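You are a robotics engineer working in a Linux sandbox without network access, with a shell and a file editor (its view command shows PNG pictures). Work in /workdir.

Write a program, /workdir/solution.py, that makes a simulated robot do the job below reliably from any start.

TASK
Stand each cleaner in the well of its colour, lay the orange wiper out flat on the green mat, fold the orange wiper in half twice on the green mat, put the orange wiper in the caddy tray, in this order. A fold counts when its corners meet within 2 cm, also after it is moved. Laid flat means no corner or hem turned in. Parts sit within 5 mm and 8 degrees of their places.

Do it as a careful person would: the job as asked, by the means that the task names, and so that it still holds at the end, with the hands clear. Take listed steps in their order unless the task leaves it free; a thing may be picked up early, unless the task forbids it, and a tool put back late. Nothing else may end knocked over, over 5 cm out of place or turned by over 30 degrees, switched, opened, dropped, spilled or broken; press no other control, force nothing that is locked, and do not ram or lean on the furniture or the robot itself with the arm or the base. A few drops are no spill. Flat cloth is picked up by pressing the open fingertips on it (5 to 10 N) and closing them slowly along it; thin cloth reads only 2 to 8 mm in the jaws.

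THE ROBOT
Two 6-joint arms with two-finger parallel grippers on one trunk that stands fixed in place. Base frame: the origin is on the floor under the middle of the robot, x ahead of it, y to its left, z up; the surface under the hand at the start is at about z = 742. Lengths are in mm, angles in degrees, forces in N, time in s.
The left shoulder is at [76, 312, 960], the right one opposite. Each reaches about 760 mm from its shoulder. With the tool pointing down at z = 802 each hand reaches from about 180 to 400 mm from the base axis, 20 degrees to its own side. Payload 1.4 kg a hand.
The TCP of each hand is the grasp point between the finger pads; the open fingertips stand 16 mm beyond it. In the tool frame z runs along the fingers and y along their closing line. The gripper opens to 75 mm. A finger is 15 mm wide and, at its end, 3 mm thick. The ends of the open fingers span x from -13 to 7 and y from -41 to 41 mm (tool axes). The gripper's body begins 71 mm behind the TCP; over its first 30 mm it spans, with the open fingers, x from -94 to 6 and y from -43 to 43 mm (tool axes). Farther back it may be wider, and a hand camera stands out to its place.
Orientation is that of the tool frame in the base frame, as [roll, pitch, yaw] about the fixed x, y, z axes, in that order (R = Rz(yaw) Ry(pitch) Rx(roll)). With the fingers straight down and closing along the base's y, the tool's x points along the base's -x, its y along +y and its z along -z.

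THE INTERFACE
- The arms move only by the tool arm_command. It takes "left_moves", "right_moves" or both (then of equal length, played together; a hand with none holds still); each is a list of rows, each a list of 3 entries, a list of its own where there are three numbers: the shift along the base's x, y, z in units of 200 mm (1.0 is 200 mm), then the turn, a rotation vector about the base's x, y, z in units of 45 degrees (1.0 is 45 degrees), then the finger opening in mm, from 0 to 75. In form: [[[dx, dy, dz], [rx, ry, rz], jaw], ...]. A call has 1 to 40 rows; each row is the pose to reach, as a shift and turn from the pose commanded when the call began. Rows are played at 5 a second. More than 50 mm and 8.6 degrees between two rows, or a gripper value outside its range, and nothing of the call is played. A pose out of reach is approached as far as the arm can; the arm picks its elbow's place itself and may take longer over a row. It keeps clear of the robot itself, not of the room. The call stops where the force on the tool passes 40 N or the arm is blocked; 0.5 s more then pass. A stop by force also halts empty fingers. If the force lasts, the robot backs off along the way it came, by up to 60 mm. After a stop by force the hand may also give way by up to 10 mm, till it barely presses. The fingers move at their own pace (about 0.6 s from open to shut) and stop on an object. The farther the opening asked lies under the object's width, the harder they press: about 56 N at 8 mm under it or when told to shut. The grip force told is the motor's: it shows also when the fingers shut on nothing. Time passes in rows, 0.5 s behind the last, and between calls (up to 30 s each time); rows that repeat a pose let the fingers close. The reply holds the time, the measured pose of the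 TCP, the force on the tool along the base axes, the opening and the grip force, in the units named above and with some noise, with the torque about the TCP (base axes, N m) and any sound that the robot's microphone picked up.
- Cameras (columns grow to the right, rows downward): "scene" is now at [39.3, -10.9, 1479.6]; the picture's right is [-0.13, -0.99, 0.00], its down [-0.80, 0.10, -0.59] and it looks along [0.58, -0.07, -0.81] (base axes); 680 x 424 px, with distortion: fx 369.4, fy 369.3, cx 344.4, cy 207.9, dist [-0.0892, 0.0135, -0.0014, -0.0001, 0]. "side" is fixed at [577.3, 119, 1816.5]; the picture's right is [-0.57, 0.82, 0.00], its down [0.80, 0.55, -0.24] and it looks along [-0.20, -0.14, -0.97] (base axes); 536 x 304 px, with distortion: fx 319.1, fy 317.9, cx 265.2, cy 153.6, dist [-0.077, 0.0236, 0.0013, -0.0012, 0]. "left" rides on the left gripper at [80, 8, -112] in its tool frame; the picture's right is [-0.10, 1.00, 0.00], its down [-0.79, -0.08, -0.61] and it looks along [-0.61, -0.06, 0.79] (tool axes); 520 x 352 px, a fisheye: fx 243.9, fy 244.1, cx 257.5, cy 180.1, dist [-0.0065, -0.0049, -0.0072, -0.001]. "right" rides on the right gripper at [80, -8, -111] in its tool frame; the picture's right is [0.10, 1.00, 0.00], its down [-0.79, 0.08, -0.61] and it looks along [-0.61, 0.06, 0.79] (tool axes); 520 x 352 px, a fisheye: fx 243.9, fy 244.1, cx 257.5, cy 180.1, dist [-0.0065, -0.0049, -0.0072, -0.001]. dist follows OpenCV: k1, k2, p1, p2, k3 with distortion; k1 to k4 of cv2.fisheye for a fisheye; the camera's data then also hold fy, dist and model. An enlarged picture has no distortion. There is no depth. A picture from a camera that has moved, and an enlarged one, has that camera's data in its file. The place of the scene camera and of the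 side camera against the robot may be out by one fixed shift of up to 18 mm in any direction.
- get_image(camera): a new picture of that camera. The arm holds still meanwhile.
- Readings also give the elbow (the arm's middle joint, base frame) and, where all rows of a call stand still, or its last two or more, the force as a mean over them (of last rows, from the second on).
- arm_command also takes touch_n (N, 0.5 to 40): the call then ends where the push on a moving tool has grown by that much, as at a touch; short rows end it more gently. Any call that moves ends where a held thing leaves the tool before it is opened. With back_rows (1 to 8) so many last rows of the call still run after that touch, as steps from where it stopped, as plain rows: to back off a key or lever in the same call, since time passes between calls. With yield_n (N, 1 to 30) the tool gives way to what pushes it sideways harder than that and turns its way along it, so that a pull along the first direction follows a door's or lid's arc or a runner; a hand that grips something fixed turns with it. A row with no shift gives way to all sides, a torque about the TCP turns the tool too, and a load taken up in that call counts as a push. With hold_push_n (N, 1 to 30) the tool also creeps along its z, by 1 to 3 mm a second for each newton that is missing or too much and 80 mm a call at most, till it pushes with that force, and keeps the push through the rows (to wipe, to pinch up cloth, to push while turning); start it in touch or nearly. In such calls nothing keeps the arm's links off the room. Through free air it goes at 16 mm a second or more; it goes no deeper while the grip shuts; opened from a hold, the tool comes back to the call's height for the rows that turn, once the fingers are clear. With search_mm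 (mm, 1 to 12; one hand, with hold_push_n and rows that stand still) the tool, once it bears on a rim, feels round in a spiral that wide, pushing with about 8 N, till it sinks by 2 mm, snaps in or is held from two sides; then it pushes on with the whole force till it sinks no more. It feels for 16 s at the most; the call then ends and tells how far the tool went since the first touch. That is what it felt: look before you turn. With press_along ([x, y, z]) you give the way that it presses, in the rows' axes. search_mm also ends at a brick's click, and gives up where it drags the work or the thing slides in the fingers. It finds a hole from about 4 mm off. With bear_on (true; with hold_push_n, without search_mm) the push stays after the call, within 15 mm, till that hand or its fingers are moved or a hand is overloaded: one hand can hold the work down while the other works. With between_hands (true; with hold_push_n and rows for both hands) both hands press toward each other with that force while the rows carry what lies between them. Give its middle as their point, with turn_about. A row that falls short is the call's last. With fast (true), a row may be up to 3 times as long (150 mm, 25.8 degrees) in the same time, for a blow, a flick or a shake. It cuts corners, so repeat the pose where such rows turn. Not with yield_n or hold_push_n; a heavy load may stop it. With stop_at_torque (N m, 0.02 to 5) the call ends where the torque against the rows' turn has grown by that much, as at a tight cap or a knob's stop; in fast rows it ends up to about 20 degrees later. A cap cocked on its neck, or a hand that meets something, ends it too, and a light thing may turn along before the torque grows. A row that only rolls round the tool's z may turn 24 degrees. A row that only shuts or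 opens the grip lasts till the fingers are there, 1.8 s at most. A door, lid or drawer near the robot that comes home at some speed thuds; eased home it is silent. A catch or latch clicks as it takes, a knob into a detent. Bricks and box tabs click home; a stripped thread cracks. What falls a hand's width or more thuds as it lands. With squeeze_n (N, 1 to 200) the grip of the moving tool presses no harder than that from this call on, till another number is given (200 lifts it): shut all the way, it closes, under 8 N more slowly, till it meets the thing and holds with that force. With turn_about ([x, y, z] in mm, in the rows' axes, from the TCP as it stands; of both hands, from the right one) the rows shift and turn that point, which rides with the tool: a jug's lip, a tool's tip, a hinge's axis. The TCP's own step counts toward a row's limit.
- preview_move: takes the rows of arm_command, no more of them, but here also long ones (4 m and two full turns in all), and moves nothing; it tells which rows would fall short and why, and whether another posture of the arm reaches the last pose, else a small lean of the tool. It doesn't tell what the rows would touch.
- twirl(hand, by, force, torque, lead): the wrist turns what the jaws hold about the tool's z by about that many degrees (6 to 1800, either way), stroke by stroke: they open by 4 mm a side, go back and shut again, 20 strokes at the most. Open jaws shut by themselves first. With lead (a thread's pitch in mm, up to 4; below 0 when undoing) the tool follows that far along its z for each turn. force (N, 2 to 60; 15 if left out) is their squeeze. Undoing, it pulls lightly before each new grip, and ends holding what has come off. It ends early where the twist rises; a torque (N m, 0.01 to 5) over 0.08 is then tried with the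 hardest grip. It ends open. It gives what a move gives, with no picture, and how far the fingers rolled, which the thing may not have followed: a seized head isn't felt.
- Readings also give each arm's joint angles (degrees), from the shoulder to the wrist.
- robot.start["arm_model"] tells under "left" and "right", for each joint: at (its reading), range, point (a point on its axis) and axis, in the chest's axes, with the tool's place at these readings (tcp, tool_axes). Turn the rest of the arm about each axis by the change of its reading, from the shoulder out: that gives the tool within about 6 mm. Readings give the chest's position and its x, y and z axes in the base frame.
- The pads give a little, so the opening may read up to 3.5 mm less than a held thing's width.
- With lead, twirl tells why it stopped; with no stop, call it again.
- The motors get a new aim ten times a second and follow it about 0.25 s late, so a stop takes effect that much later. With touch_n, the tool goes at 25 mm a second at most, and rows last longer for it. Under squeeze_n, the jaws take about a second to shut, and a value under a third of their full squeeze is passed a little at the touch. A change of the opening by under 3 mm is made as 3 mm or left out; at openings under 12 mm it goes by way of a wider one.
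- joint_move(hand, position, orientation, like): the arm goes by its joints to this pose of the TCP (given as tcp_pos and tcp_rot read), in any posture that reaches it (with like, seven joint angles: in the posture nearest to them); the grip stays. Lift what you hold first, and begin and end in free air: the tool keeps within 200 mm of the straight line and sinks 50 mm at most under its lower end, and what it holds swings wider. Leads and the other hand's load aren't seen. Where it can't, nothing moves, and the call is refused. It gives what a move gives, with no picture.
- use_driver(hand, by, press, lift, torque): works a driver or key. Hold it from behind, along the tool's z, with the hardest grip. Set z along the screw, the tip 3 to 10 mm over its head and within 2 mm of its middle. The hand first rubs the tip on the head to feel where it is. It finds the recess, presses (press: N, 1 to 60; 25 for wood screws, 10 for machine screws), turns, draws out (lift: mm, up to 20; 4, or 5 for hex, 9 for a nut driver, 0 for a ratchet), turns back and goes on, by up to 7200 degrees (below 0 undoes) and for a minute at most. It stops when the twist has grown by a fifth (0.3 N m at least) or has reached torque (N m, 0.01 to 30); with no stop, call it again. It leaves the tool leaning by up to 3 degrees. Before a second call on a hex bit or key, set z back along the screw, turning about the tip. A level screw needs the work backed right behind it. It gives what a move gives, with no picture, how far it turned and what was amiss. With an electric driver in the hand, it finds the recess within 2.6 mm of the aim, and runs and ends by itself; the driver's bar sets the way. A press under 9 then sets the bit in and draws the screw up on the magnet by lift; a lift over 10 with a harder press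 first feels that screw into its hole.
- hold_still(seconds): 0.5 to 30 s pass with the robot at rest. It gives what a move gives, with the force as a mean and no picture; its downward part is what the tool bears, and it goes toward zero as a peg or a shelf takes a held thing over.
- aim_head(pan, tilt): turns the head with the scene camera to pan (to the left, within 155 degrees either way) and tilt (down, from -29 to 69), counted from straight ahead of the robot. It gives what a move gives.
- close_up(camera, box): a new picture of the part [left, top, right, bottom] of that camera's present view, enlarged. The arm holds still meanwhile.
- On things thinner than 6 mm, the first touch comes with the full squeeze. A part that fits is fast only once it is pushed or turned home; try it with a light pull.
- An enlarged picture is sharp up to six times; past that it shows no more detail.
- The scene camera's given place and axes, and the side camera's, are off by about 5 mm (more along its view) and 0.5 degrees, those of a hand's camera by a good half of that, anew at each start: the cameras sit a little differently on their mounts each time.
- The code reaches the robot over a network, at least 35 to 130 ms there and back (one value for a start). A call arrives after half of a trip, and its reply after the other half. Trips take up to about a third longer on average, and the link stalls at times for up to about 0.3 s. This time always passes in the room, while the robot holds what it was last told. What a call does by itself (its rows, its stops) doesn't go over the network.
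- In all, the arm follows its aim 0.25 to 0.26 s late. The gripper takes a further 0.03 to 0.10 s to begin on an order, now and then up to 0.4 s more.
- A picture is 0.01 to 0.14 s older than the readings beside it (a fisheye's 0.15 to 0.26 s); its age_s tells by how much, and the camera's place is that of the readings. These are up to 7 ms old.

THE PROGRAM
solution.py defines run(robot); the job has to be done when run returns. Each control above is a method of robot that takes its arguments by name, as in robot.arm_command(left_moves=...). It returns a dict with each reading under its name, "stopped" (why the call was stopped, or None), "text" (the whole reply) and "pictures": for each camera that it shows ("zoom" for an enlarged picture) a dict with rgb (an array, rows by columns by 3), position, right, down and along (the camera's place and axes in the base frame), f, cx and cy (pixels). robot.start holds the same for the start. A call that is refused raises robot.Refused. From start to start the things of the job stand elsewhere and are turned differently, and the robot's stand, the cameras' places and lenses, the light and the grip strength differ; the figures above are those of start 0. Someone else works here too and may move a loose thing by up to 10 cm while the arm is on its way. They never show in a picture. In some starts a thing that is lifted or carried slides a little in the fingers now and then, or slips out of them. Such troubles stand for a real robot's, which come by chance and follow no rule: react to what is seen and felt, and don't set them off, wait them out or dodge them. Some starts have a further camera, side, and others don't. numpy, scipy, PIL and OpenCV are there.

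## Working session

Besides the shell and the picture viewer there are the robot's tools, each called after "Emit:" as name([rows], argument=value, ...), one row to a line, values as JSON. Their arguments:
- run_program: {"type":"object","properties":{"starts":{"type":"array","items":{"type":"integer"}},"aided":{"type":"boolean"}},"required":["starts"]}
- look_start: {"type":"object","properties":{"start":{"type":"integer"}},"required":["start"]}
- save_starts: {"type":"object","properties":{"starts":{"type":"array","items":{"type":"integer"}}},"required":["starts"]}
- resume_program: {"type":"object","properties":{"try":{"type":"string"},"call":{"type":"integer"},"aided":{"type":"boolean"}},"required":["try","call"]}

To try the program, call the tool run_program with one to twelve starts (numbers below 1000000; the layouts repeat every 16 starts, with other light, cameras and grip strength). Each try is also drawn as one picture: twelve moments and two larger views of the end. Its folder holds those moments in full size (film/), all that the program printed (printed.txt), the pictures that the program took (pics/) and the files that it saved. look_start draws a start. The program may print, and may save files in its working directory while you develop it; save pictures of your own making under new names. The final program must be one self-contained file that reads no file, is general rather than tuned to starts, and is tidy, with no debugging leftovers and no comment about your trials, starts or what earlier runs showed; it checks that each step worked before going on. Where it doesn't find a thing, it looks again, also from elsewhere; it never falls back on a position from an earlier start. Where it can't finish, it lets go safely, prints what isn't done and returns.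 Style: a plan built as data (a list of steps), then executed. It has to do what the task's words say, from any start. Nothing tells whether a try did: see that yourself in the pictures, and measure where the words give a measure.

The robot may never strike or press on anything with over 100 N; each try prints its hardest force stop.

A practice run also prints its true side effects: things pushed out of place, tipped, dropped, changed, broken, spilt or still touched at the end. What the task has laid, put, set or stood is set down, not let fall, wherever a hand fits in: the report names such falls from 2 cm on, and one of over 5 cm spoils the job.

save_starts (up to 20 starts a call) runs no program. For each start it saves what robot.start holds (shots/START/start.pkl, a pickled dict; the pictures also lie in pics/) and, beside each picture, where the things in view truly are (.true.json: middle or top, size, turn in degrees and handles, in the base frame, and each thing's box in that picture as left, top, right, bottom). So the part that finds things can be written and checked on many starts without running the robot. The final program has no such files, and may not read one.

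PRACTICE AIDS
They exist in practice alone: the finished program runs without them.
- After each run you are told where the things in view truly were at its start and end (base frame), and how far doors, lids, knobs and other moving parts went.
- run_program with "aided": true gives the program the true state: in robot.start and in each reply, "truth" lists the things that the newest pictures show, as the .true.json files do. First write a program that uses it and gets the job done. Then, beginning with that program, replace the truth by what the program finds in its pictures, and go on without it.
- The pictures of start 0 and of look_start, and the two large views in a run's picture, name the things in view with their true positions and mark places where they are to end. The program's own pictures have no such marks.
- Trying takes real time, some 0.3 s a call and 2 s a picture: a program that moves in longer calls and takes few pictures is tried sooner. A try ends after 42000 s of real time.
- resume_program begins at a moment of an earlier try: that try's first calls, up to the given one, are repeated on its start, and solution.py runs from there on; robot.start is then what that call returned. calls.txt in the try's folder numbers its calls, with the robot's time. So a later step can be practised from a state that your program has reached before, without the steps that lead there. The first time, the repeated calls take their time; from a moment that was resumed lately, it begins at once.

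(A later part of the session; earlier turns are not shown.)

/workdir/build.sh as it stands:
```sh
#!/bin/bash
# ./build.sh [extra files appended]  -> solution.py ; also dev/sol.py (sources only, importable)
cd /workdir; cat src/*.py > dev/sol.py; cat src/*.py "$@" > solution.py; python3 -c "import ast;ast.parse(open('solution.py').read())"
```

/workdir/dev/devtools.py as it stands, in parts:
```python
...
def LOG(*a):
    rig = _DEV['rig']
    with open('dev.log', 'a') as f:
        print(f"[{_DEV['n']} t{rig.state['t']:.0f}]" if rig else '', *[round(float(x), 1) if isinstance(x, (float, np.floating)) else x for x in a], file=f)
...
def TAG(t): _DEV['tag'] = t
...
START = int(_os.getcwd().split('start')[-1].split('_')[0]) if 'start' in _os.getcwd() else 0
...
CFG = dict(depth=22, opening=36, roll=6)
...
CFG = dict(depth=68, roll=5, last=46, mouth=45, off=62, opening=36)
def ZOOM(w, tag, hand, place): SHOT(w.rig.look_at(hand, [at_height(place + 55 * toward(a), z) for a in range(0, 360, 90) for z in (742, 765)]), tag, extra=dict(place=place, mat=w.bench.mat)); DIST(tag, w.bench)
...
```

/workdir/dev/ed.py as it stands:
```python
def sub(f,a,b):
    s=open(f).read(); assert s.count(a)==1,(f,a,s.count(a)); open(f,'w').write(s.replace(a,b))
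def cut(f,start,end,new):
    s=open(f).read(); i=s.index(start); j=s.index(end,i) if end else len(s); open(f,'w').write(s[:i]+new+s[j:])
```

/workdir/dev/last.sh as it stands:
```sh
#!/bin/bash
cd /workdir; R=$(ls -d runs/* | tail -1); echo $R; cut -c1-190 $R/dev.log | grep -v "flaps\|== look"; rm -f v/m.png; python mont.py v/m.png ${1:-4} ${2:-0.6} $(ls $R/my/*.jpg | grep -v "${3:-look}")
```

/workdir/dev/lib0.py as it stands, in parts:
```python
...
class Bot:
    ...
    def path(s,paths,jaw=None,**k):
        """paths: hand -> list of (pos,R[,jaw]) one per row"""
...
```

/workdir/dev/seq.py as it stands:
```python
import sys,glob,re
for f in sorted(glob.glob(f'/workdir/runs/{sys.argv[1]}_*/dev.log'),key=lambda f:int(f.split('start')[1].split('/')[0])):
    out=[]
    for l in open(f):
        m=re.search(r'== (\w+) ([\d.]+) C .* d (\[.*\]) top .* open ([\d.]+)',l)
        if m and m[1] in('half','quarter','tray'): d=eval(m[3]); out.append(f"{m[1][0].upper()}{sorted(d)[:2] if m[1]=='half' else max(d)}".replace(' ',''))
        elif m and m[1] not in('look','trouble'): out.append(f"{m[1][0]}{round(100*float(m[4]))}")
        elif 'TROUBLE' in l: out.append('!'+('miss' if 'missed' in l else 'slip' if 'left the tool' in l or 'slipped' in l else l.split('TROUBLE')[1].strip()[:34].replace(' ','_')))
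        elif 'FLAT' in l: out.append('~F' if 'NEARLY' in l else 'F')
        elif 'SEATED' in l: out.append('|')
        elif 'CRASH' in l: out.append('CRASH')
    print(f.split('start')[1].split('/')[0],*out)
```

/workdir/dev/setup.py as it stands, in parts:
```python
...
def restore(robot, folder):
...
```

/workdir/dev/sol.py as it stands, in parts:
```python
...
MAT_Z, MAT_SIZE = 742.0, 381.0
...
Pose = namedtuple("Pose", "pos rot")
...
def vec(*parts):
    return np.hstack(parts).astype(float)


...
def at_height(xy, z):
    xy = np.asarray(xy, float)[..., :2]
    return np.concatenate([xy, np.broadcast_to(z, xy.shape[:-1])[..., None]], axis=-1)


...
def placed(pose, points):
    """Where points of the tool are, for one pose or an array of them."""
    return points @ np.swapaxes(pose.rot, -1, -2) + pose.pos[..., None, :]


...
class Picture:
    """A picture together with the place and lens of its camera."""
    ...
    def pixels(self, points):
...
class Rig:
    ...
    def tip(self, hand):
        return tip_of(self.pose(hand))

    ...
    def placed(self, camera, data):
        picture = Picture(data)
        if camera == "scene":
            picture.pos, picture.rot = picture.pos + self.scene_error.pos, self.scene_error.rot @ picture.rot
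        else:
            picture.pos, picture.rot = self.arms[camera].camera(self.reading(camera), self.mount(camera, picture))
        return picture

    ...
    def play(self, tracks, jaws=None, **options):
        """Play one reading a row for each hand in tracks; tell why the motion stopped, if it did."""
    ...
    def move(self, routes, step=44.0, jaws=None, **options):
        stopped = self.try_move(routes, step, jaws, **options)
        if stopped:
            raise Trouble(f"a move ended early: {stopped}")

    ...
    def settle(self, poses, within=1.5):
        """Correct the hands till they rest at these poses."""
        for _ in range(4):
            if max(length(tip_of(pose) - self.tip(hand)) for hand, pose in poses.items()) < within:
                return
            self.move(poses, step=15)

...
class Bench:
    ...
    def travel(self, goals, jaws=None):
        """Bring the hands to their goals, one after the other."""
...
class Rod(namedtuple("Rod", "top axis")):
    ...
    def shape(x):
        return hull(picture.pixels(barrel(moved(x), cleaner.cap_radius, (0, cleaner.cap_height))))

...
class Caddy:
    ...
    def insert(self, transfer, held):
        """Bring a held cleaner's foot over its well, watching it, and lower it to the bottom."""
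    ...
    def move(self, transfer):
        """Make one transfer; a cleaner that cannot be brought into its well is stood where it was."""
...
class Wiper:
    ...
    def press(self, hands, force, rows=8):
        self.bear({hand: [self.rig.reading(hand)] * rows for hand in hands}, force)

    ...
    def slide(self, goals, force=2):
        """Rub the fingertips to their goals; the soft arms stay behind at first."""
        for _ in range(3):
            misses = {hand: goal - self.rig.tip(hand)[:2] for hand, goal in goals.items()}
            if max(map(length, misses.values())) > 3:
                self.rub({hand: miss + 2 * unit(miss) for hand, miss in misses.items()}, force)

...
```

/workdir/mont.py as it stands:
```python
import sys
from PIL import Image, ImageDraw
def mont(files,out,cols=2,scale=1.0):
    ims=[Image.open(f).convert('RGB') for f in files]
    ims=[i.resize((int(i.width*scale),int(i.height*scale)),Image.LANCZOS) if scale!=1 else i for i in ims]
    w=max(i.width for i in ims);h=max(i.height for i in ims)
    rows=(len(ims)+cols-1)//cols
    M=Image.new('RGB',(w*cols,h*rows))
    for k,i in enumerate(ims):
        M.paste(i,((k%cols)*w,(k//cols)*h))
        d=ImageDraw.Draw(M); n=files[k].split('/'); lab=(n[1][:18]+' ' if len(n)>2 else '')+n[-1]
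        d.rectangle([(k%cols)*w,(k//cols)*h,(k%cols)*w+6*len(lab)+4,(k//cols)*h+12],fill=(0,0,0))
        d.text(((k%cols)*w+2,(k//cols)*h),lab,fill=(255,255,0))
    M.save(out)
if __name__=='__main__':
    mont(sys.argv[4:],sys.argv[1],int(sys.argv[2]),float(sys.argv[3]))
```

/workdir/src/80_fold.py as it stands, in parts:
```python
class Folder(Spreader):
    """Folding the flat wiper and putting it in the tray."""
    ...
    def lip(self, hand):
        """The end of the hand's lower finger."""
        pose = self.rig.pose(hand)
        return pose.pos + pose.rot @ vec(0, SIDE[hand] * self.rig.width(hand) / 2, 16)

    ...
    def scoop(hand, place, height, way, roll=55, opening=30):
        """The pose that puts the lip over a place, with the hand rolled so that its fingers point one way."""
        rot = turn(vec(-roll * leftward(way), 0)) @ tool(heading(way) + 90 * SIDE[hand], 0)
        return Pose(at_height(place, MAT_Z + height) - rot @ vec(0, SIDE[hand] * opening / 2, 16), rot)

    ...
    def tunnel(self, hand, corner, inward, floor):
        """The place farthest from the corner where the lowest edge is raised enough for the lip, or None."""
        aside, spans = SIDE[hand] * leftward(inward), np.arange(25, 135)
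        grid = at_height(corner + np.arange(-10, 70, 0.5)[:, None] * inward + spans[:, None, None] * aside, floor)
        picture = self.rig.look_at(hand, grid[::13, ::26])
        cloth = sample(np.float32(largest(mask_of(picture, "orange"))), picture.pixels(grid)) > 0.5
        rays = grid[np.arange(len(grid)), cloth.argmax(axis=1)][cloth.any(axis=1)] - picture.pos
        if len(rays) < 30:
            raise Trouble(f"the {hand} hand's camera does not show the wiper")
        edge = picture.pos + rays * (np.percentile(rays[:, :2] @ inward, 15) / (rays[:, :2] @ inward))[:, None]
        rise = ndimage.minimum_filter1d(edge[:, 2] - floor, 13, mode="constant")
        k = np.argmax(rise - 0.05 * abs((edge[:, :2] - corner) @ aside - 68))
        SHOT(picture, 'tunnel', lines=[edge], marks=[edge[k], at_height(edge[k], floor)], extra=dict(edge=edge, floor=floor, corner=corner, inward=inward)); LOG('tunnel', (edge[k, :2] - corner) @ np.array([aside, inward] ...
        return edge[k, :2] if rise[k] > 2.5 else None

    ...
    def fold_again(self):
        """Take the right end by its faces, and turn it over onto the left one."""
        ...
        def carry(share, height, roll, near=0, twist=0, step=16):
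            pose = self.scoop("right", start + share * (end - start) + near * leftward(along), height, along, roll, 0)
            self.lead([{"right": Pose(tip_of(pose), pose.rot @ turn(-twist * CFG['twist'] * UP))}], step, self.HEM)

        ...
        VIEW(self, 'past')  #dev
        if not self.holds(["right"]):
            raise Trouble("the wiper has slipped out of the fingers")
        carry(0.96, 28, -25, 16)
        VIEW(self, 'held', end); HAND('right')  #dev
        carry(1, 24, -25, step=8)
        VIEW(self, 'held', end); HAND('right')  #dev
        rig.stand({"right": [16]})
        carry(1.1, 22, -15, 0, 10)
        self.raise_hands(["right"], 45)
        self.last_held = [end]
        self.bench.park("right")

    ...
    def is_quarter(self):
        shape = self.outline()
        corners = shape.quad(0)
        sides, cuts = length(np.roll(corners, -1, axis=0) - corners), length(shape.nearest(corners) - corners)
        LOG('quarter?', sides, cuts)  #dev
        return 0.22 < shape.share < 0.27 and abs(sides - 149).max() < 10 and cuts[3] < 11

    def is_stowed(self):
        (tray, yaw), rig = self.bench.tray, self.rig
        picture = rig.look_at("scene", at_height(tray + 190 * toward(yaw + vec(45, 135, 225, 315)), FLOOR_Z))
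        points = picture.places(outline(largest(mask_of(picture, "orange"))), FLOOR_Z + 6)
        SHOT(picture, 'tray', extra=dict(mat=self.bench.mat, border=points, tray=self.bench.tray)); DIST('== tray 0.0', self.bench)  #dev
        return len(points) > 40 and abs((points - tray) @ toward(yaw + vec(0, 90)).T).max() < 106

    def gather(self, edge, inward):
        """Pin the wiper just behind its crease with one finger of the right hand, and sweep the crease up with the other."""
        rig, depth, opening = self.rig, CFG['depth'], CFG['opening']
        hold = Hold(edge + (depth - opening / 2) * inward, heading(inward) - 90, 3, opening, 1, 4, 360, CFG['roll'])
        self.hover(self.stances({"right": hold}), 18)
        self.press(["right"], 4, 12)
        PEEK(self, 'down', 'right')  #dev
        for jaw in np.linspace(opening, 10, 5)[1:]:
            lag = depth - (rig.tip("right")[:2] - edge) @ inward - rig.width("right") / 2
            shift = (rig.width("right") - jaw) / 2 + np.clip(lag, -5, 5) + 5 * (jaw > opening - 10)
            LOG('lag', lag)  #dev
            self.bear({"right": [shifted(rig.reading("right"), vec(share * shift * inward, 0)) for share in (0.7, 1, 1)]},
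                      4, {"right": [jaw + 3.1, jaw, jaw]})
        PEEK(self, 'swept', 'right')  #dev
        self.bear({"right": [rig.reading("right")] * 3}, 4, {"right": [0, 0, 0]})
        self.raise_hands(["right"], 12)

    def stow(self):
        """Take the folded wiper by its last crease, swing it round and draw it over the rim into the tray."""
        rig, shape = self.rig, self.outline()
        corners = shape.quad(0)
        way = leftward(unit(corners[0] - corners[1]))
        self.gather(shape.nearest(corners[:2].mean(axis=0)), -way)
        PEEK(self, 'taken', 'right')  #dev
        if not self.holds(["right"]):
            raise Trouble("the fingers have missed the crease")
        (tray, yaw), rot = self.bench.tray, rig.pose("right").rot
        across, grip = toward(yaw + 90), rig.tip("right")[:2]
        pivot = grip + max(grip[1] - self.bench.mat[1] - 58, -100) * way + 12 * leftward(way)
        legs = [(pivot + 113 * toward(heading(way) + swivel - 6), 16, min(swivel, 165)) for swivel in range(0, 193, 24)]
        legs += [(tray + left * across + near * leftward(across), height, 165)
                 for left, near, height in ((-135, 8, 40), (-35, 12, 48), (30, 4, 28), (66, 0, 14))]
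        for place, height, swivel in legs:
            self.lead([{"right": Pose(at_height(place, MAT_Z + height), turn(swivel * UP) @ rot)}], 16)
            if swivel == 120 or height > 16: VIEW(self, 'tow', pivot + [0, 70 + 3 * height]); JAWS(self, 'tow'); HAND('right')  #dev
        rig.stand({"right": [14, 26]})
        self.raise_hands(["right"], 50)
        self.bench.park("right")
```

Emit:
resume_program(try="071_start89", call=163, aided=true)

```text
start 89: the program ran to its end; ended at 391 s after 49 calls; force stops 0; side effects: none; picture: runs/079_start89/film.png
truly, at the start (base frame, mm): contact cleaner can middle [624.0, 85.0, 802.0], turned 12.0 degrees; alcohol bottle middle [555.0, 56.0, 790.0], turned 8.0 degrees; swab tube middle [574.0, 169.0, 785.0], turned -34.0 degrees; grease pen middle [667.0, 160.0, 795.0], turned -120.0 degrees; orange wiper middle [423.0, -177.0, 762.0], its own corners [[484.0, -103.0, 751.0], [480.0, -197.0, 743.0], [365.0, -209.0, 743.0], [421.0, -99.0, 752.0]], 22% lying open; green mat top [410.0, -195.0, 742.0], turned 90.0 degrees; caddy tray top [344.0, 130.0, 744.0], turned 90.0 degrees; blue lead middle [344.0, 433.0, 743.0]; brown lead middle [344.0, 535.0, 743.0]; black lead middle [344.0, 331.0, 743.0]; blue plug middle [472.0, 457.0, 746.0], turned -90.0 degrees; blue plug middle [472.0, 409.0, 746.0], turned -90.0 degrees; brown plug middle [472.0, 511.0, 746.0], turned -90.0 degrees; black plug middle [472.0, 355.0, 746.0], turned -90.0 degrees; brown plug middle [472.0, 559.0, 746.0], turned -90.0 degrees; black plug middle [472.0, 307.0, 746.0], turned -90.0 degrees
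truly, at the end (base frame, mm): contact cleaner can middle [624.0, 85.0, 802.0], turned 12.0 degrees; alcohol bottle middle [555.0, 56.0, 790.0], turned 8.0 degrees; swab tube middle [574.0, 169.0, 785.0], turned -34.0 degrees; grease pen middle [667.0, 160.0, 795.0], turned -120.0 degrees; orange wiper middle [331.0, -106.0, 747.0], its own corners [[263.0, -38.0, 747.0], [257.0, -43.0, 747.0], [257.0, -50.0, 755.0], [264.0, -37.0, 743.0]], 26% lying open; green mat top [410.0, -195.0, 742.0], turned 90.0 degrees; caddy tray top [344.0, 130.0, 744.0], turned 90.0 degrees; brown lead middle [344.0, 535.0, 743.0]; blue lead middle [344.0, 433.0, 743.0]; black lead middle [344.0, 331.0, 743.0]; brown plug middle [472.0, 511.0, 746.0], turned -90.0 degrees; blue plug middle [472.0, 457.0, 746.0], turned -90.0 degrees; brown plug middle [472.0, 559.0, 746.0], turned -90.0 degrees; blue plug middle [472.0, 409.0, 746.0], turned -90.0 degrees; black plug middle [472.0, 355.0, 746.0], turned -90.0 degrees; blue work t-shirt middle [424.0, -716.0, 786.0], its own corners (two of the hem, then the upper outer ends) [[522.0, -759.0, 742.0], [490.0, -740.0, 741.0], [520.0, -676.0, 770.0], [520.0, -691.0, 744.0]], the middle of its top edge [365.0, -695.0, 819.0], 12% lying open
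```

```bash
cd /workdir && dev/last.sh 4 0.6 'look\|down\|pushed'
```

```text
runs/079_start89
[5 t343] down C [[265, -46, 745], [277, -340, 749], [277, -344, 743], [265, -47, 743]] d [294, 7, 297, 2, 298, 293] top 755.0 open 0.51
[5 t343]  right tip [ 279.7 -328.8  748.4] az 93.0 lean 4.0 F [-2.8, 0.3, 11.9] w 24.1 0.4
[7 t345] pushed C [[265, -47, 745], [298, -341, 745], [292, -343, 743], [265, -48, 743]] d [295, 6, 296, 2, 297, 294] top 764.0 open 0.5
[7 t345]  right tip [ 301.3 -329.   750.4] az 92.6 lean 3.9 F [-1.4, 0.7, 1.2] w 24.1 0.1
[17 t358] tunnel [48.1  3.5] 5.7 5.7 [ 0.  0.  1.  5. 12.  2.  0.  0.  0.  0.  0.  0.  0. -0.]
[17 t358] tunnel C [[265, -47, 745], [287, -340, 747], [292, -344, 743], [265, -48, 743]] d [293, 7, 297, 2, 298, 292] top 759.0 open 0.5
[23 t364] in C [[265, -47, 745], [286, -340, 747], [292, -343, 743], [265, -48, 743]] d [293, 7, 296, 2, 297, 292] top 759.0 open 0.5
[23 t364] lip [-1.6  2.2  2.5]
[25 t366] in C [[265, -47, 745], [288, -339, 755], [295, -341, 743], [265, -48, 743]] d [293, 14, 294, 2, 295, 292] top 767.0 open 0.5
[25 t366] lip [-0.8  9.9  6.1]
[27 t367] in C [[264, -48, 745], [288, -340, 766], [301, -342, 745], [265, -48, 743]] d [293, 24, 296, 2, 296, 293] top 766.0 open 0.5
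[27 t367] lip [ 1.1 10.4 11.8]
[27 t367]  right tip [ 322.8 -328.3  757.3] az 2.7 lean 0.4 F [-1.7, 1.5, 1.1] w 2.9 10.0
[27 t367] grip 48.1 3.5 goal [260.1 -47.1] corner [ 273.8 -343.6]
[29 t369] lifted C [[265, -48, 745], [287, -303, 819], [312, -307, 805], [265, -48, 743]] d [266, 28, 270, 2, 269, 266] top 829.0 open 0.44
[32 t372] apex C [[265, -48, 745], [275, -219, 865], [308, -226, 857], [265, -48, 743]] d [209, 34, 215, 2, 214, 210] top 866.0 open 0.3
[34 t374] past C [[265, -48, 745], [263, -124, 832], [297, -141, 828], [265, -48, 743]] d [115, 38, 129, 2, 128, 117] top 833.0 open 0.27
[36 t377] held C [[265, -48, 745], [254, -73, 780], [276, -98, 784], [265, -48, 743]] d [44, 33, 65, 2, 64, 45] top 784.0 open 0.26
[36 t377]  right tip [292.1 -79.9 773.3] az 3.5 lean -3.3 F [-2.1, -3.0, 0.0] w 2.9 9.8
[38 t378] held C [[265, -47, 745], [271, -54, 771], [298, -82, 780], [265, -48, 743]] d [27, 39, 60, 2, 59, 29] top 780.0 open 0.25
[38 t378]  right tip [306.1 -66.8 766.5] az 1.5 lean -0.2 F [-3.0, -3.8, 2.2] w 2.9 9.2
[40 t383]   text: right hand out of reach, approached as far as the arm can: row 16 (row 16: joint 6 at its end (1 is at the shoulder); short by 2.0 mm and 9.0 degrees)
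[41 t384]   text: right hand out of reach, approached as far as the arm can: row 1 (row 1: joint 6 at its end (1 is at the shoulder); short by 1.0 mm and 7.0 degrees)
[42 t385]   text: right hand out of reach, approached as far as the arm can: row 1 (row 1: joint 6 at its end (1 is at the shoulder); short by 2.0 mm and 7.0 degrees)
[45 t391] == quarter 0.254 C [[264, -48, 747], [258, -53, 747], [258, -60, 755], [265, -47, 743]] d [7, 10, 19, 4, 15, 10] top 764.0 open 0.26
[46 t391] quarter? [145.7 149.2 156.  147.9] [3.  1.8 4.7 6.6]
```

View /workdir/v/m.png

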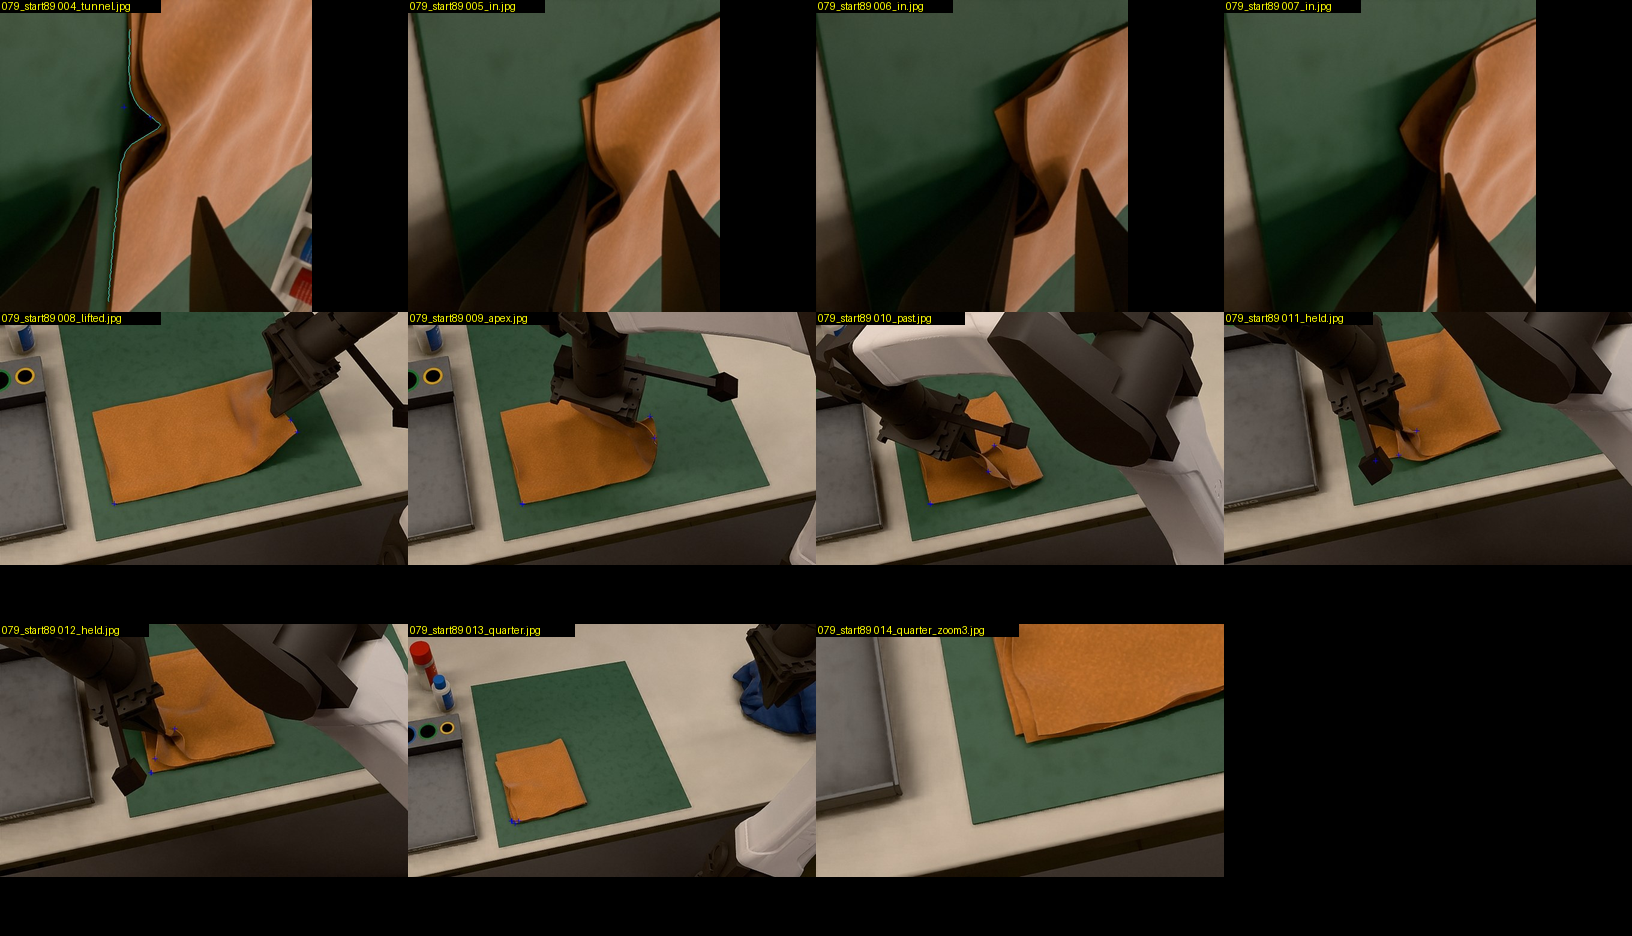

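```bash
cd /workdir/dev && cat L.py | head -30; cat > zz.py <<'E'
import sys,pickle,glob,cv2,numpy as np
from sol import *
def load(f):
    d=pickle.load(open(f,'rb')); p=Picture.__new__(Picture); p.__dict__.update(d['pic']); p.rgb=cv2.imdecode(d['png'],1); return d,p
out=[]
for f in sorted(glob.glob(f'../runs/{sys.argv[1]}/my/*.pkl')):
    if not any(t in f for t in sys.argv[2].split(',')): continue
    d,p=load(f); k=2; im=cv2.resize((255*(p.rgb/255.)**0.55).astype(np.uint8),None,fx=k,fy=k,interpolation=cv2.INTER_CUBIC)
    px=lambda q: np.int32((p.pixels(np.asarray(q,float))+.5)*k)
    mat=d['extra'].get('mat')
    if mat is not None:
        c=np.array(d['truth']['orange wiper']['own_corners'])+vec(mat-d['truth']['green mat']['top'][:2],0)
        for q in c: cv2.drawMarker(im,tuple(map(int,px(q))),(0,0,255),cv2.MARKER_CROSS,12,1)
    h=sys.argv[3] if len(sys.argv)>3 else 'right'; pose=Pose(*d['poses'][h]); w=d['widths'][h]
    for s in (-1,1):
        cv2.polylines(im,[px(placed(pose,np.array([[7,s*w/2,-20],[7,s*w/2,16],[-8,s*w/2,16],[-13,s*w/2,5],[-21,s*w/2,-5]])))],False,(0,255,255),1)
    out.append(im[:,:,::-1])
H=max(o.shape[0] for o in out)
cv2.imwrite('../v/m.png',cv2.resize(np.hstack([np.pad(o,((0,H-o.shape[0]),(0,0),(0,0))) for o in out]),None,fx=.6,fy=.6,interpolation=cv2.INTER_AREA))
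E
python zz.py 079_start89 _in
```

```text
import sys,glob,pickle,os; sys.path[:0]=['/workdir/dev']
from sol import *
import sol
np.set_printoptions(precision=1,suppress=True,linewidth=200)
for n in 'LOG MARK SHOT DIST HAND PEEK ARCH FLAPS JAWS KEEP'.split(): setattr(sol,n,lambda *a,**k:0)
def load(f):
    d=pickle.load(open(f,'rb')); p=Picture.__new__(Picture); p.__dict__.update(d['pic']); p.rgb=cv2.imdecode(d['png'],1); return p,d
```

View /workdir/v/m.png

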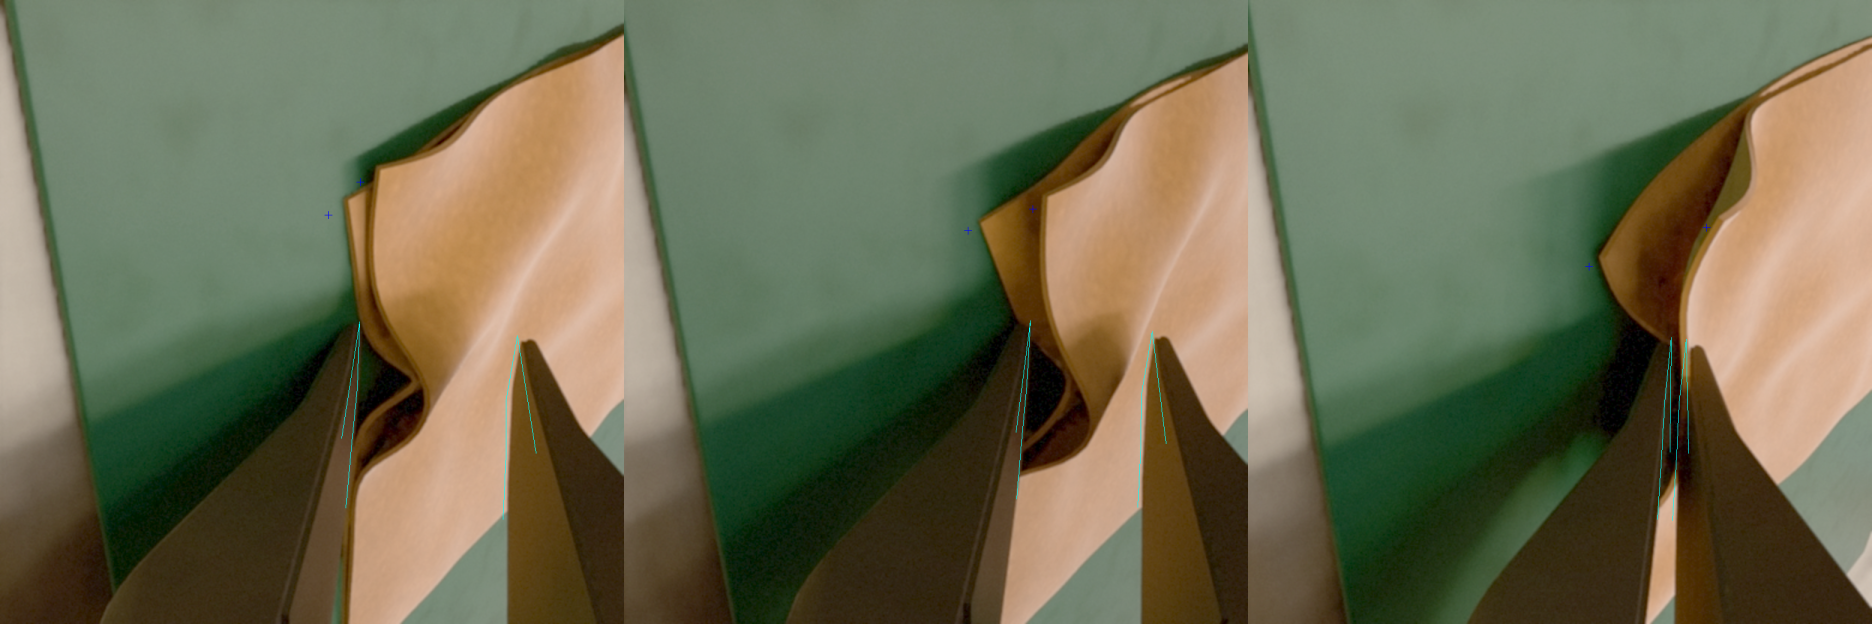

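```bash
cd /workdir && python - <<'E'
import sys; sys.path.insert(0,'dev')
from ed import *
f='src/80_fold.py'
sub(f,"carry(1.1, 22, -15, 0, 10)","carry(1.1, 22, -15, step=10)")
sub(f,"return edge[k, :2] if rise[k] > 2.5 else None","return edge[[k - 6, k + 6], :2].mean(axis=0) if rise[k] > 2.5 else None")
cut(f,"    def gather(","    def stow(",'''    def gather(self, edge, inward):
        """Slip the right hand's lip under the round crease, and shut the fingers on it."""
        rig, hand = self.rig, "right"
        self.bench.travel({hand: self.scoop(hand, edge - 16 * inward, 28, inward)}, {hand: 36})
        rig.settle({hand: self.scoop(hand, edge - 10 * inward, 12, inward, opening=36)})
        self.press([hand], 3)
        floor = self.lip(hand)[2] - 2.4
        ZOOM(self, 'crease', hand, edge); LOG('lip', self.lip(hand) - at_height(edge, floor))  #dev
        self.slide({hand: edge + CFG['under'] * inward + (rig.tip(hand) - self.lip(hand))[:2]}, 3)
        ZOOM(self, 'crease', hand, edge); LOG('lip', self.lip(hand) - at_height(edge, floor))  #dev
        for rows in CFG['crows']:
            track = [self.scoop(hand, edge + depth * inward, floor - MAT_Z + height, inward, opening=jaw) for depth, height, jaw in rows]
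            rig.play({hand: list(map(rig.arms[hand].told, track))}, {hand: [jaw for _, _, jaw in rows]})
            ZOOM(self, 'crease', hand, edge); LOG('lip', self.lip(hand) - at_height(edge, floor))  #dev
        rig.move({hand: self.scoop(hand, edge + 8 * inward, 14, inward, CFG['troll'], 0)}, 10)

''')
E
cat >> dev/devtools.py <<'E'
CFG.update(side=6, back=19, rub=5, rows=[[(6, 5, 30), (7, 10, 30), (9, 11, 24), (10, 11, 18), (10, 12, 13), (10, 12, 8), (10, 12, 0), (10, 12, 0)]])
CFG.update(under=11, troll=15, crows=[[(12, 3, 30), (13, 4, 24), (13, 5, 18), (13, 6, 13), (13, 7, 0), (13, 7, 0)]])
E
cat > dev/expX.py <<'E'

def run2(robot):
    rig, bench, _ = restore(robot, f'/workdir/runs/071_start{START}'); w = Folder(bench)
    w.fold_again(); TAG('quarter'); w.is_quarter()
    w.stow(); w.is_stowed()
E
./build.sh dev/devtools.py dev/setup.py dev/expX.py
```

```text
(no output)
```

Emit:
resume_program(try="071_start89", call=163, aided=true)

```text
start 89: the program ran to its end; ended at 434 s after 80 calls; force stops 0; side effects: none; picture: runs/080_start89/film.png
truly, at the start (base frame, mm): contact cleaner can middle [624.0, 85.0, 802.0], turned 12.0 degrees; alcohol bottle middle [555.0, 56.0, 790.0], turned 8.0 degrees; swab tube middle [574.0, 169.0, 785.0], turned -34.0 degrees; grease pen middle [667.0, 160.0, 795.0], turned -120.0 degrees; orange wiper middle [423.0, -177.0, 762.0], its own corners [[484.0, -103.0, 751.0], [480.0, -197.0, 743.0], [365.0, -209.0, 743.0], [421.0, -99.0, 752.0]], 22% lying open; green mat top [410.0, -195.0, 742.0], turned 90.0 degrees; caddy tray top [344.0, 130.0, 744.0], turned 90.0 degrees; blue lead middle [344.0, 433.0, 743.0]; brown lead middle [344.0, 535.0, 743.0]; black lead middle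 [344.0, 331.0, 743.0]; blue plug middle [472.0, 457.0, 746.0], turned -90.0 degrees; blue plug middle [472.0, 409.0, 746.0], turned -90.0 degrees; brown plug middle [472.0, 511.0, 746.0], turned -90.0 degrees; black plug middle [472.0, 355.0, 746.0], turned -90.0 degrees; brown plug middle [472.0, 559.0, 746.0], turned -90.0 degrees; black plug middle [472.0, 307.0, 746.0], turned -90.0 degrees
truly, at the end (base frame, mm): contact cleaner can middle [624.0, 85.0, 802.0], turned 12.0 degrees; alcohol bottle middle [555.0, 56.0, 790.0], turned 8.0 degrees; swab tube middle [574.0, 169.0, 785.0], turned -34.0 degrees; grease pen middle [667.0, 160.0, 795.0], turned -120.0 degrees; orange wiper middle [354.0, 143.0, 748.0], its own corners [[429.0, 79.0, 747.0], [428.0, 75.0, 751.0], [424.0, 86.0, 758.0], [430.0, 79.0, 745.0]], 25% lying open; green mat top [410.0, -195.0, 742.0], turned 90.0 degrees; caddy tray top [344.0, 130.0, 744.0], turned 90.0 degrees; brown lead middle [344.0, 535.0, 743.0]; blue lead middle [344.0, 433.0, 743.0]; black lead middle [344.0, 331.0, 743.0]; brown plug middle [472.0, 511.0, 746.0], turned -90.0 degrees; blue plug middle [472.0, 457.0, 746.0], turned -90.0 degrees; brown plug middle [472.0, 559.0, 746.0], turned -90.0 degrees; blue plug middle [472.0, 409.0, 746.0], turned -90.0 degrees; black plug middle [472.0, 355.0, 746.0], turned -90.0 degrees; blue work t-shirt middle [424.0, -716.0, 786.0], its own corners (two of the hem, then the upper outer ends) [[522.0, -759.0, 742.0], [490.0, -740.0, 741.0], [520.0, -676.0, 770.0], [520.0, -691.0, 744.0]], the middle of its top edge [365.0, -695.0, 819.0], 12% lying open
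```

```bash
cd /workdir && dev/last.sh 5 0.5 'look\|down\|pushed\|tunnel\|apex\|lifted' | grep -v "right tip\|down C\|pushed\|apex\|past\|lifted"
```

```text
runs/080_start89
[19 t360] tunnel [58.9  5.5] 7.4 7.4 [-2. -1.  0.  1.  5.  9. 11.  1.  1.  0.  0.  0.  0.  1.]
[19 t360] tunnel C [[264, -49, 745], [298, -341, 748], [299, -343, 743], [265, -49, 743]] d [293, 5, 295, 2, 296, 293] top 756.0 open 0.49
[24 t366] in C [[264, -49, 745], [296, -340, 747], [299, -343, 743], [265, -49, 743]] d [292, 5, 295, 2, 296, 292] top 758.0 open 0.49
[24 t366] lip [-0.2  3.4  2.7]
[26 t368] in C [[263, -52, 745], [294, -344, 756], [315, -336, 743], [265, -49, 743]] d [293, 25, 291, 4, 288, 296] top 763.0 open 0.49
[26 t368] lip [-0.7 14.3  9.1]
[26 t368] grip 60.4 5.5 goal [260.1 -47.1] corner [ 273.8 -343.6]
[35 t378] held C [[265, -49, 745], [257, -65, 784], [292, -107, 776], [265, -49, 743]] d [42, 55, 71, 2, 71, 44] top 789.0 open 0.26
[37 t380] held C [[266, -47, 745], [276, -43, 771], [305, -93, 768], [265, -49, 743]] d [28, 57, 64, 3, 64, 30] top 781.0 open 0.24
[42 t388] == quarter 0.256 C [[266, -47, 744], [265, -35, 750], [270, -49, 760], [265, -49, 743]] d [13, 17, 17, 2, 16, 15] top 764.0 open 0.26
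[43 t388] quarter? [146.9 146.4 146.1 161.6] [7.7 1.2 3.9 4.9]
[49 t395] crease C [[266, -47, 744], [265, -35, 750], [270, -49, 760], [265, -49, 743]] d [13, 17, 17, 2, 16, 15] top 764.0 open 0.26
[49 t395] lip [-0.2 -9.   2.4]
[51 t397] crease C [[266, -47, 744], [265, -35, 750], [270, -49, 760], [265, -49, 743]] d [13, 17, 17, 2, 16, 15] top 765.0 open 0.26
[51 t397] lip [ 0.1 10.2  2.5]
[53 t399] crease C [[266, -47, 744], [264, -39, 748], [268, -53, 760], [265, -49, 743]] d [9, 18, 17, 2, 17, 11] top 763.0 open 0.26
[53 t399] lip [-1.4 15.6  7.3]
[55 t401] taken C [[266, -51, 745], [265, -45, 749], [268, -59, 758], [265, -51, 743]] d [7, 16, 17, 2, 15, 8] top 774.0 open 0.24
[62 t412] tow C [[412, -224, 745], [409, -228, 747], [418, -216, 756], [413, -224, 743]] d [5, 17, 16, 2, 14, 6] top 776.0 open 0.23
[67 t418] tow C [[409, -129, 745], [408, -133, 748], [404, -121, 756], [410, -128, 743]] d [5, 14, 15, 2, 14, 7] top 795.0 open 0.22
[69 t421] tow C [[400, -33, 744], [399, -38, 745], [395, -29, 756], [401, -33, 743]] d [5, 14, 14, 1, 13, 5] top 807.0 open 0.22
[71 t423] tow C [[423, 36, 747], [422, 32, 751], [418, 43, 759], [424, 37, 745]] d [5, 14, 16, 2, 14, 8] top 797.0 open 0.22
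[77 t434] == tray 0.0 C [[430, 69, 747], [429, 65, 751], [425, 76, 758], [431, 69, 745]] d [5, 13, 15, 2, 13, 7] top 764.0 open 0.25
```

View /workdir/v/m.png

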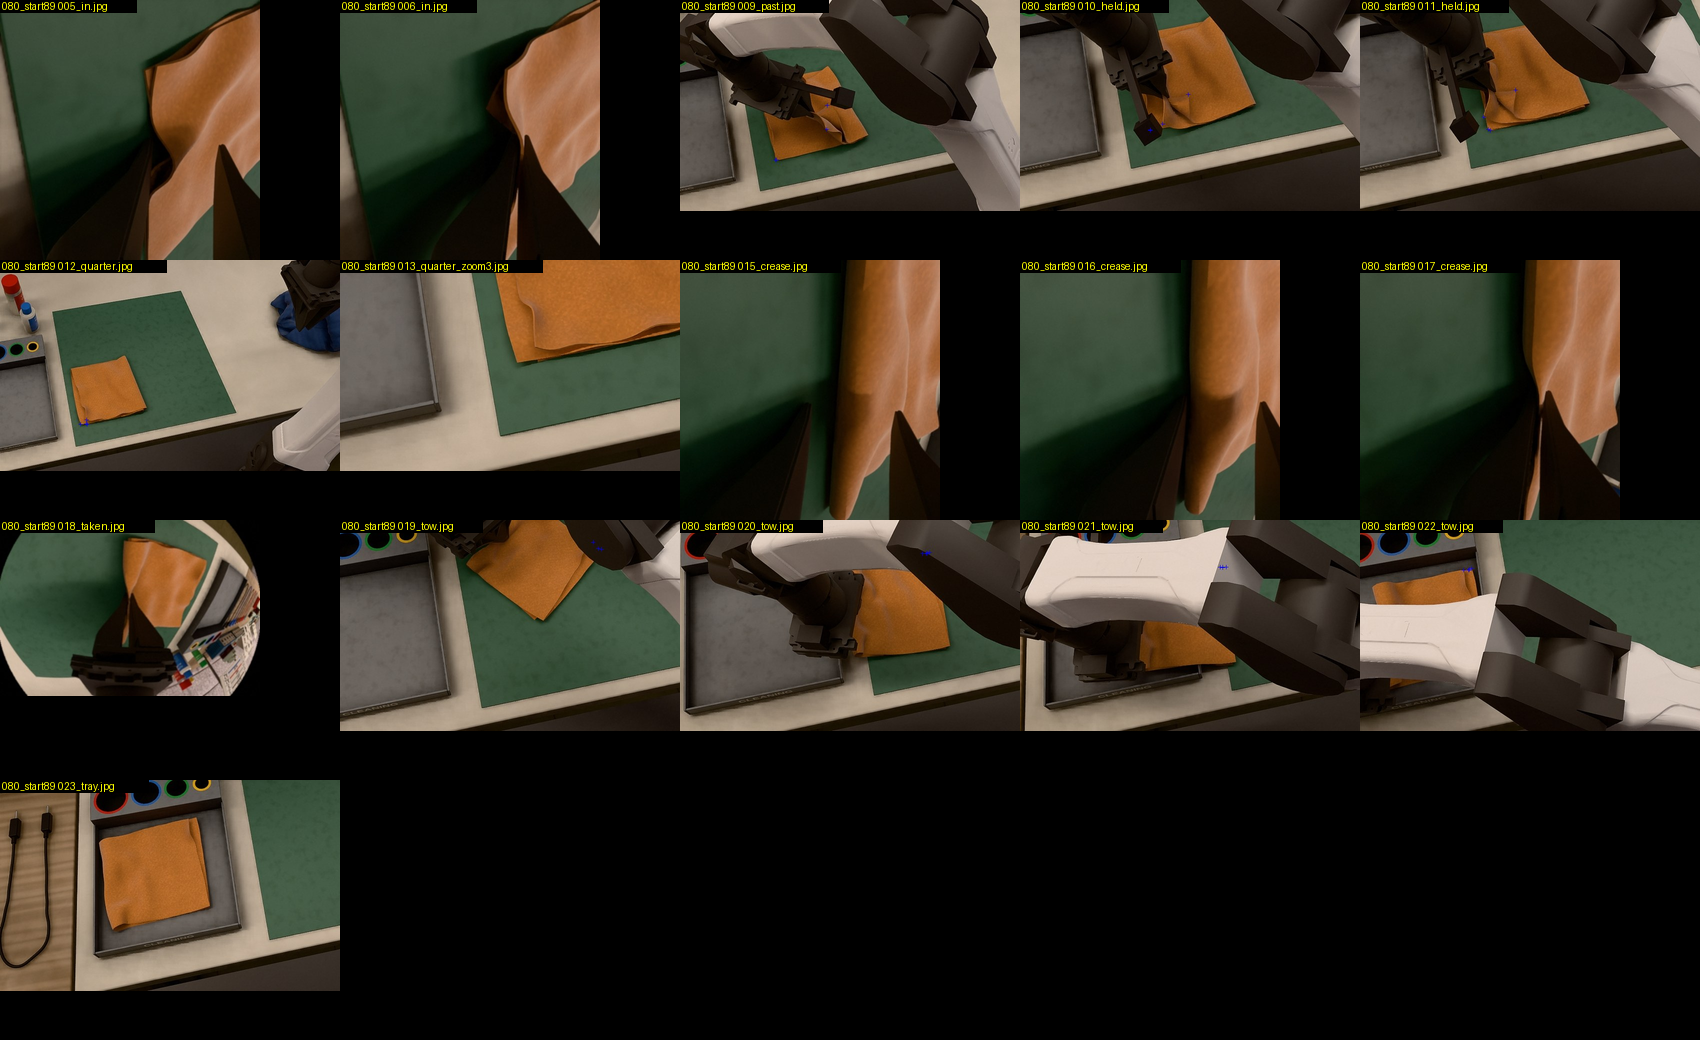

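```bash
cd /workdir && cp -r src old/src_080 && cd dev && python seq.py 071 | cut -c1-420; cat top.py | head -40
```

```text
88 d39 l56 l97 s95 l76 !miss !miss d35 l53 l93 s94 l97 F H[2,3] !the_fingers_have_not_lifted_both_l Q132 !time_limit
89 d27 l40 l93 s93 l94 s94 l99 F H[2,7] Q18 T32
90 d41 l70 l91 s91 !miss !miss d41 l58 l80 s80 !miss l96 s94 l98 s98 l85 !time_limit
91 d28 l49 l52 l63 l98 F H[2,3] Q121 !miss d26 l29 l30 l42 l62 l98 !time_limit
92 d30 l35 !miss l36 l61 l84 s85 l93 s93 l95 s97 l98 s98 F H[3,5] !the_fingers_have_not_lifted_both_l !the_fingers_have_not_lifted_both_l !the_fingers_have_not_lifted_both_l !the_fingers_have_not_lifted_both_l Q126 !time_limit
94 d44 d46 l57 l99 s99 F H[7,17] Q138 !miss d30 l53 l96 s96 l97 s98 F H[15,29] !time_limit
95 d41 l73 l90 s90 l96 s96 l96 s96 l90 s89 l96 s97 l98 s99 !time_limit
96 d32 !a_move_ended_early:_the_left_hand_ l74 l78 l66 l81 s84 l83 s93 l94 s94 l96 s95 l85 !time_limit
97 d32 d42 l81 l96 s97 F H[8,12] Q24 T14
98 d32 l39 l56 l96 s96 F H[5,7] Q112 d28 d42 l40 l53 l65 l63 l75 !time_limit
99 d39 l66 !miss !miss d35 l66 l95 s95 l66 l71 l70 !a_move_ended_early:_stopped_in_row l87 s91 !time_limit
102 d31 l39 l64 l62 l89 s89 l99 s98 F H[4,9] Q221 l73 l77 l79 l96 !time_limit
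"""top.py RUN tagregex minopen maxopen cols px [starts] : rectified top views"""
import re
from L import *
from PIL import Image
def grid(T,cols,out='/workdir/v/m.png'):
    h=max(t.shape[0] for t in T); w=max(t.shape[1] for t in T); T=[np.pad(t,((0,h-t.shape[0]),(0,w-t.shape[1]),(0,0))) for t in T]; T+=[T[0]*0]*(-len(T)%cols)
    Image.fromarray(np.vstack([np.hstack(T[i:i+cols]) for i in range(0,len(T),cols)])).save(out)
def files(run,tag,starts=()):
    return [f for d in sorted(glob.glob(f'/workdir/runs/{run}_*'),key=lambda f:int(f.split('start')[1])) if not starts or d.split('start')[1] in starts for f in sorted(glob.glob(d+'/my/*.pkl')) if re.fullmatch(tag,f.split('/')[-1][4:-4])]
def name(f): return f.split('start')[1].split('/')[0]+'/'+f.split('/')[-1][:-4].lstrip('0')
def topview(f,px,half=185):
    p,d=load(f); e=d['extra']; t=d['truth']['orange wiper']; c=np.array(t['own_corners'])+vec(e['mat']-d['truth']['green mat']['top'][:2],0); mid=(e['border'].max(0)+e['border'].min(0))/2
    s=np.linspace(half,-half,px); G=mid+np.stack(np.meshgrid(s,s,indexing='ij'),-1); im=sample(p.rgb,p.pixels(at_height(G,745.))); im=np.ascontiguousarray(np.uint8(np.clip(im*235/np.percentile(im[px//3:2*px//3,px//3:2*px//3,0],95),0,255)))
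    P=lambda xy:tuple(np.int32((half-(xy-mid))[::-1]/2/half*px))
    for k,q in enumerate(c):
        a=P(p.places(p.pixels(q),745.)); cv2.circle(im,a,2,(0,0,255),-1); cv2.putText(im,f'{k}:{q[2]-743:.0f}',(int(np.clip(a[0]-10+(18 if a[0]<px/2 else -22),0,px-30)),a[1]+(26 if a[1]<px/2 else -18)),0,.36,(0,0,160))
    for q in e.get('spots',[]): cv2.drawMarker(im,P(q),(255,255,255),0,7)
    cv2.putText(im,f"{name(f)} {100*t['lies_open']:.0f}",(2,10),0,.38,(255,255,0)); return im
if __name__=='__main__':
    a=sys.argv; F=[f for f in files(a[1],a[2],a[7:]) if float(a[3])<=load(f)[1]['truth']['orange wiper']['lies_open']<=float(a[4])]
    grid([topview(f,int(a[6])) for f in F],int(a[5])); print(len(F))
```

```bash
cd /workdir/dev && python top.py 071 'lay|stroke' 0.84 1.1 9 200 90 92 95 96 99 89
```

```text
Traceback (most recent call last):
  File "/workdir/dev/top.py", line 21, in <module>
    grid([topview(f,int(a[6])) for f in F],int(a[5])); print(len(F))
          ~~~~~~~^^^^^^^^^^^^^
  File "/workdir/dev/top.py", line 12, in topview
    p,d=load(f); e=d['extra']; t=d['truth']['orange wiper']; c=np.array(t['own_corners'])+vec(e['mat']-d['truth']['green mat']['top'][:2],0); mid=(e['border'].max(0)+e['border'].min(0))/2
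                                                                                              ~^^^^^^^
TypeError: 'NoneType' object is not subscriptable
```

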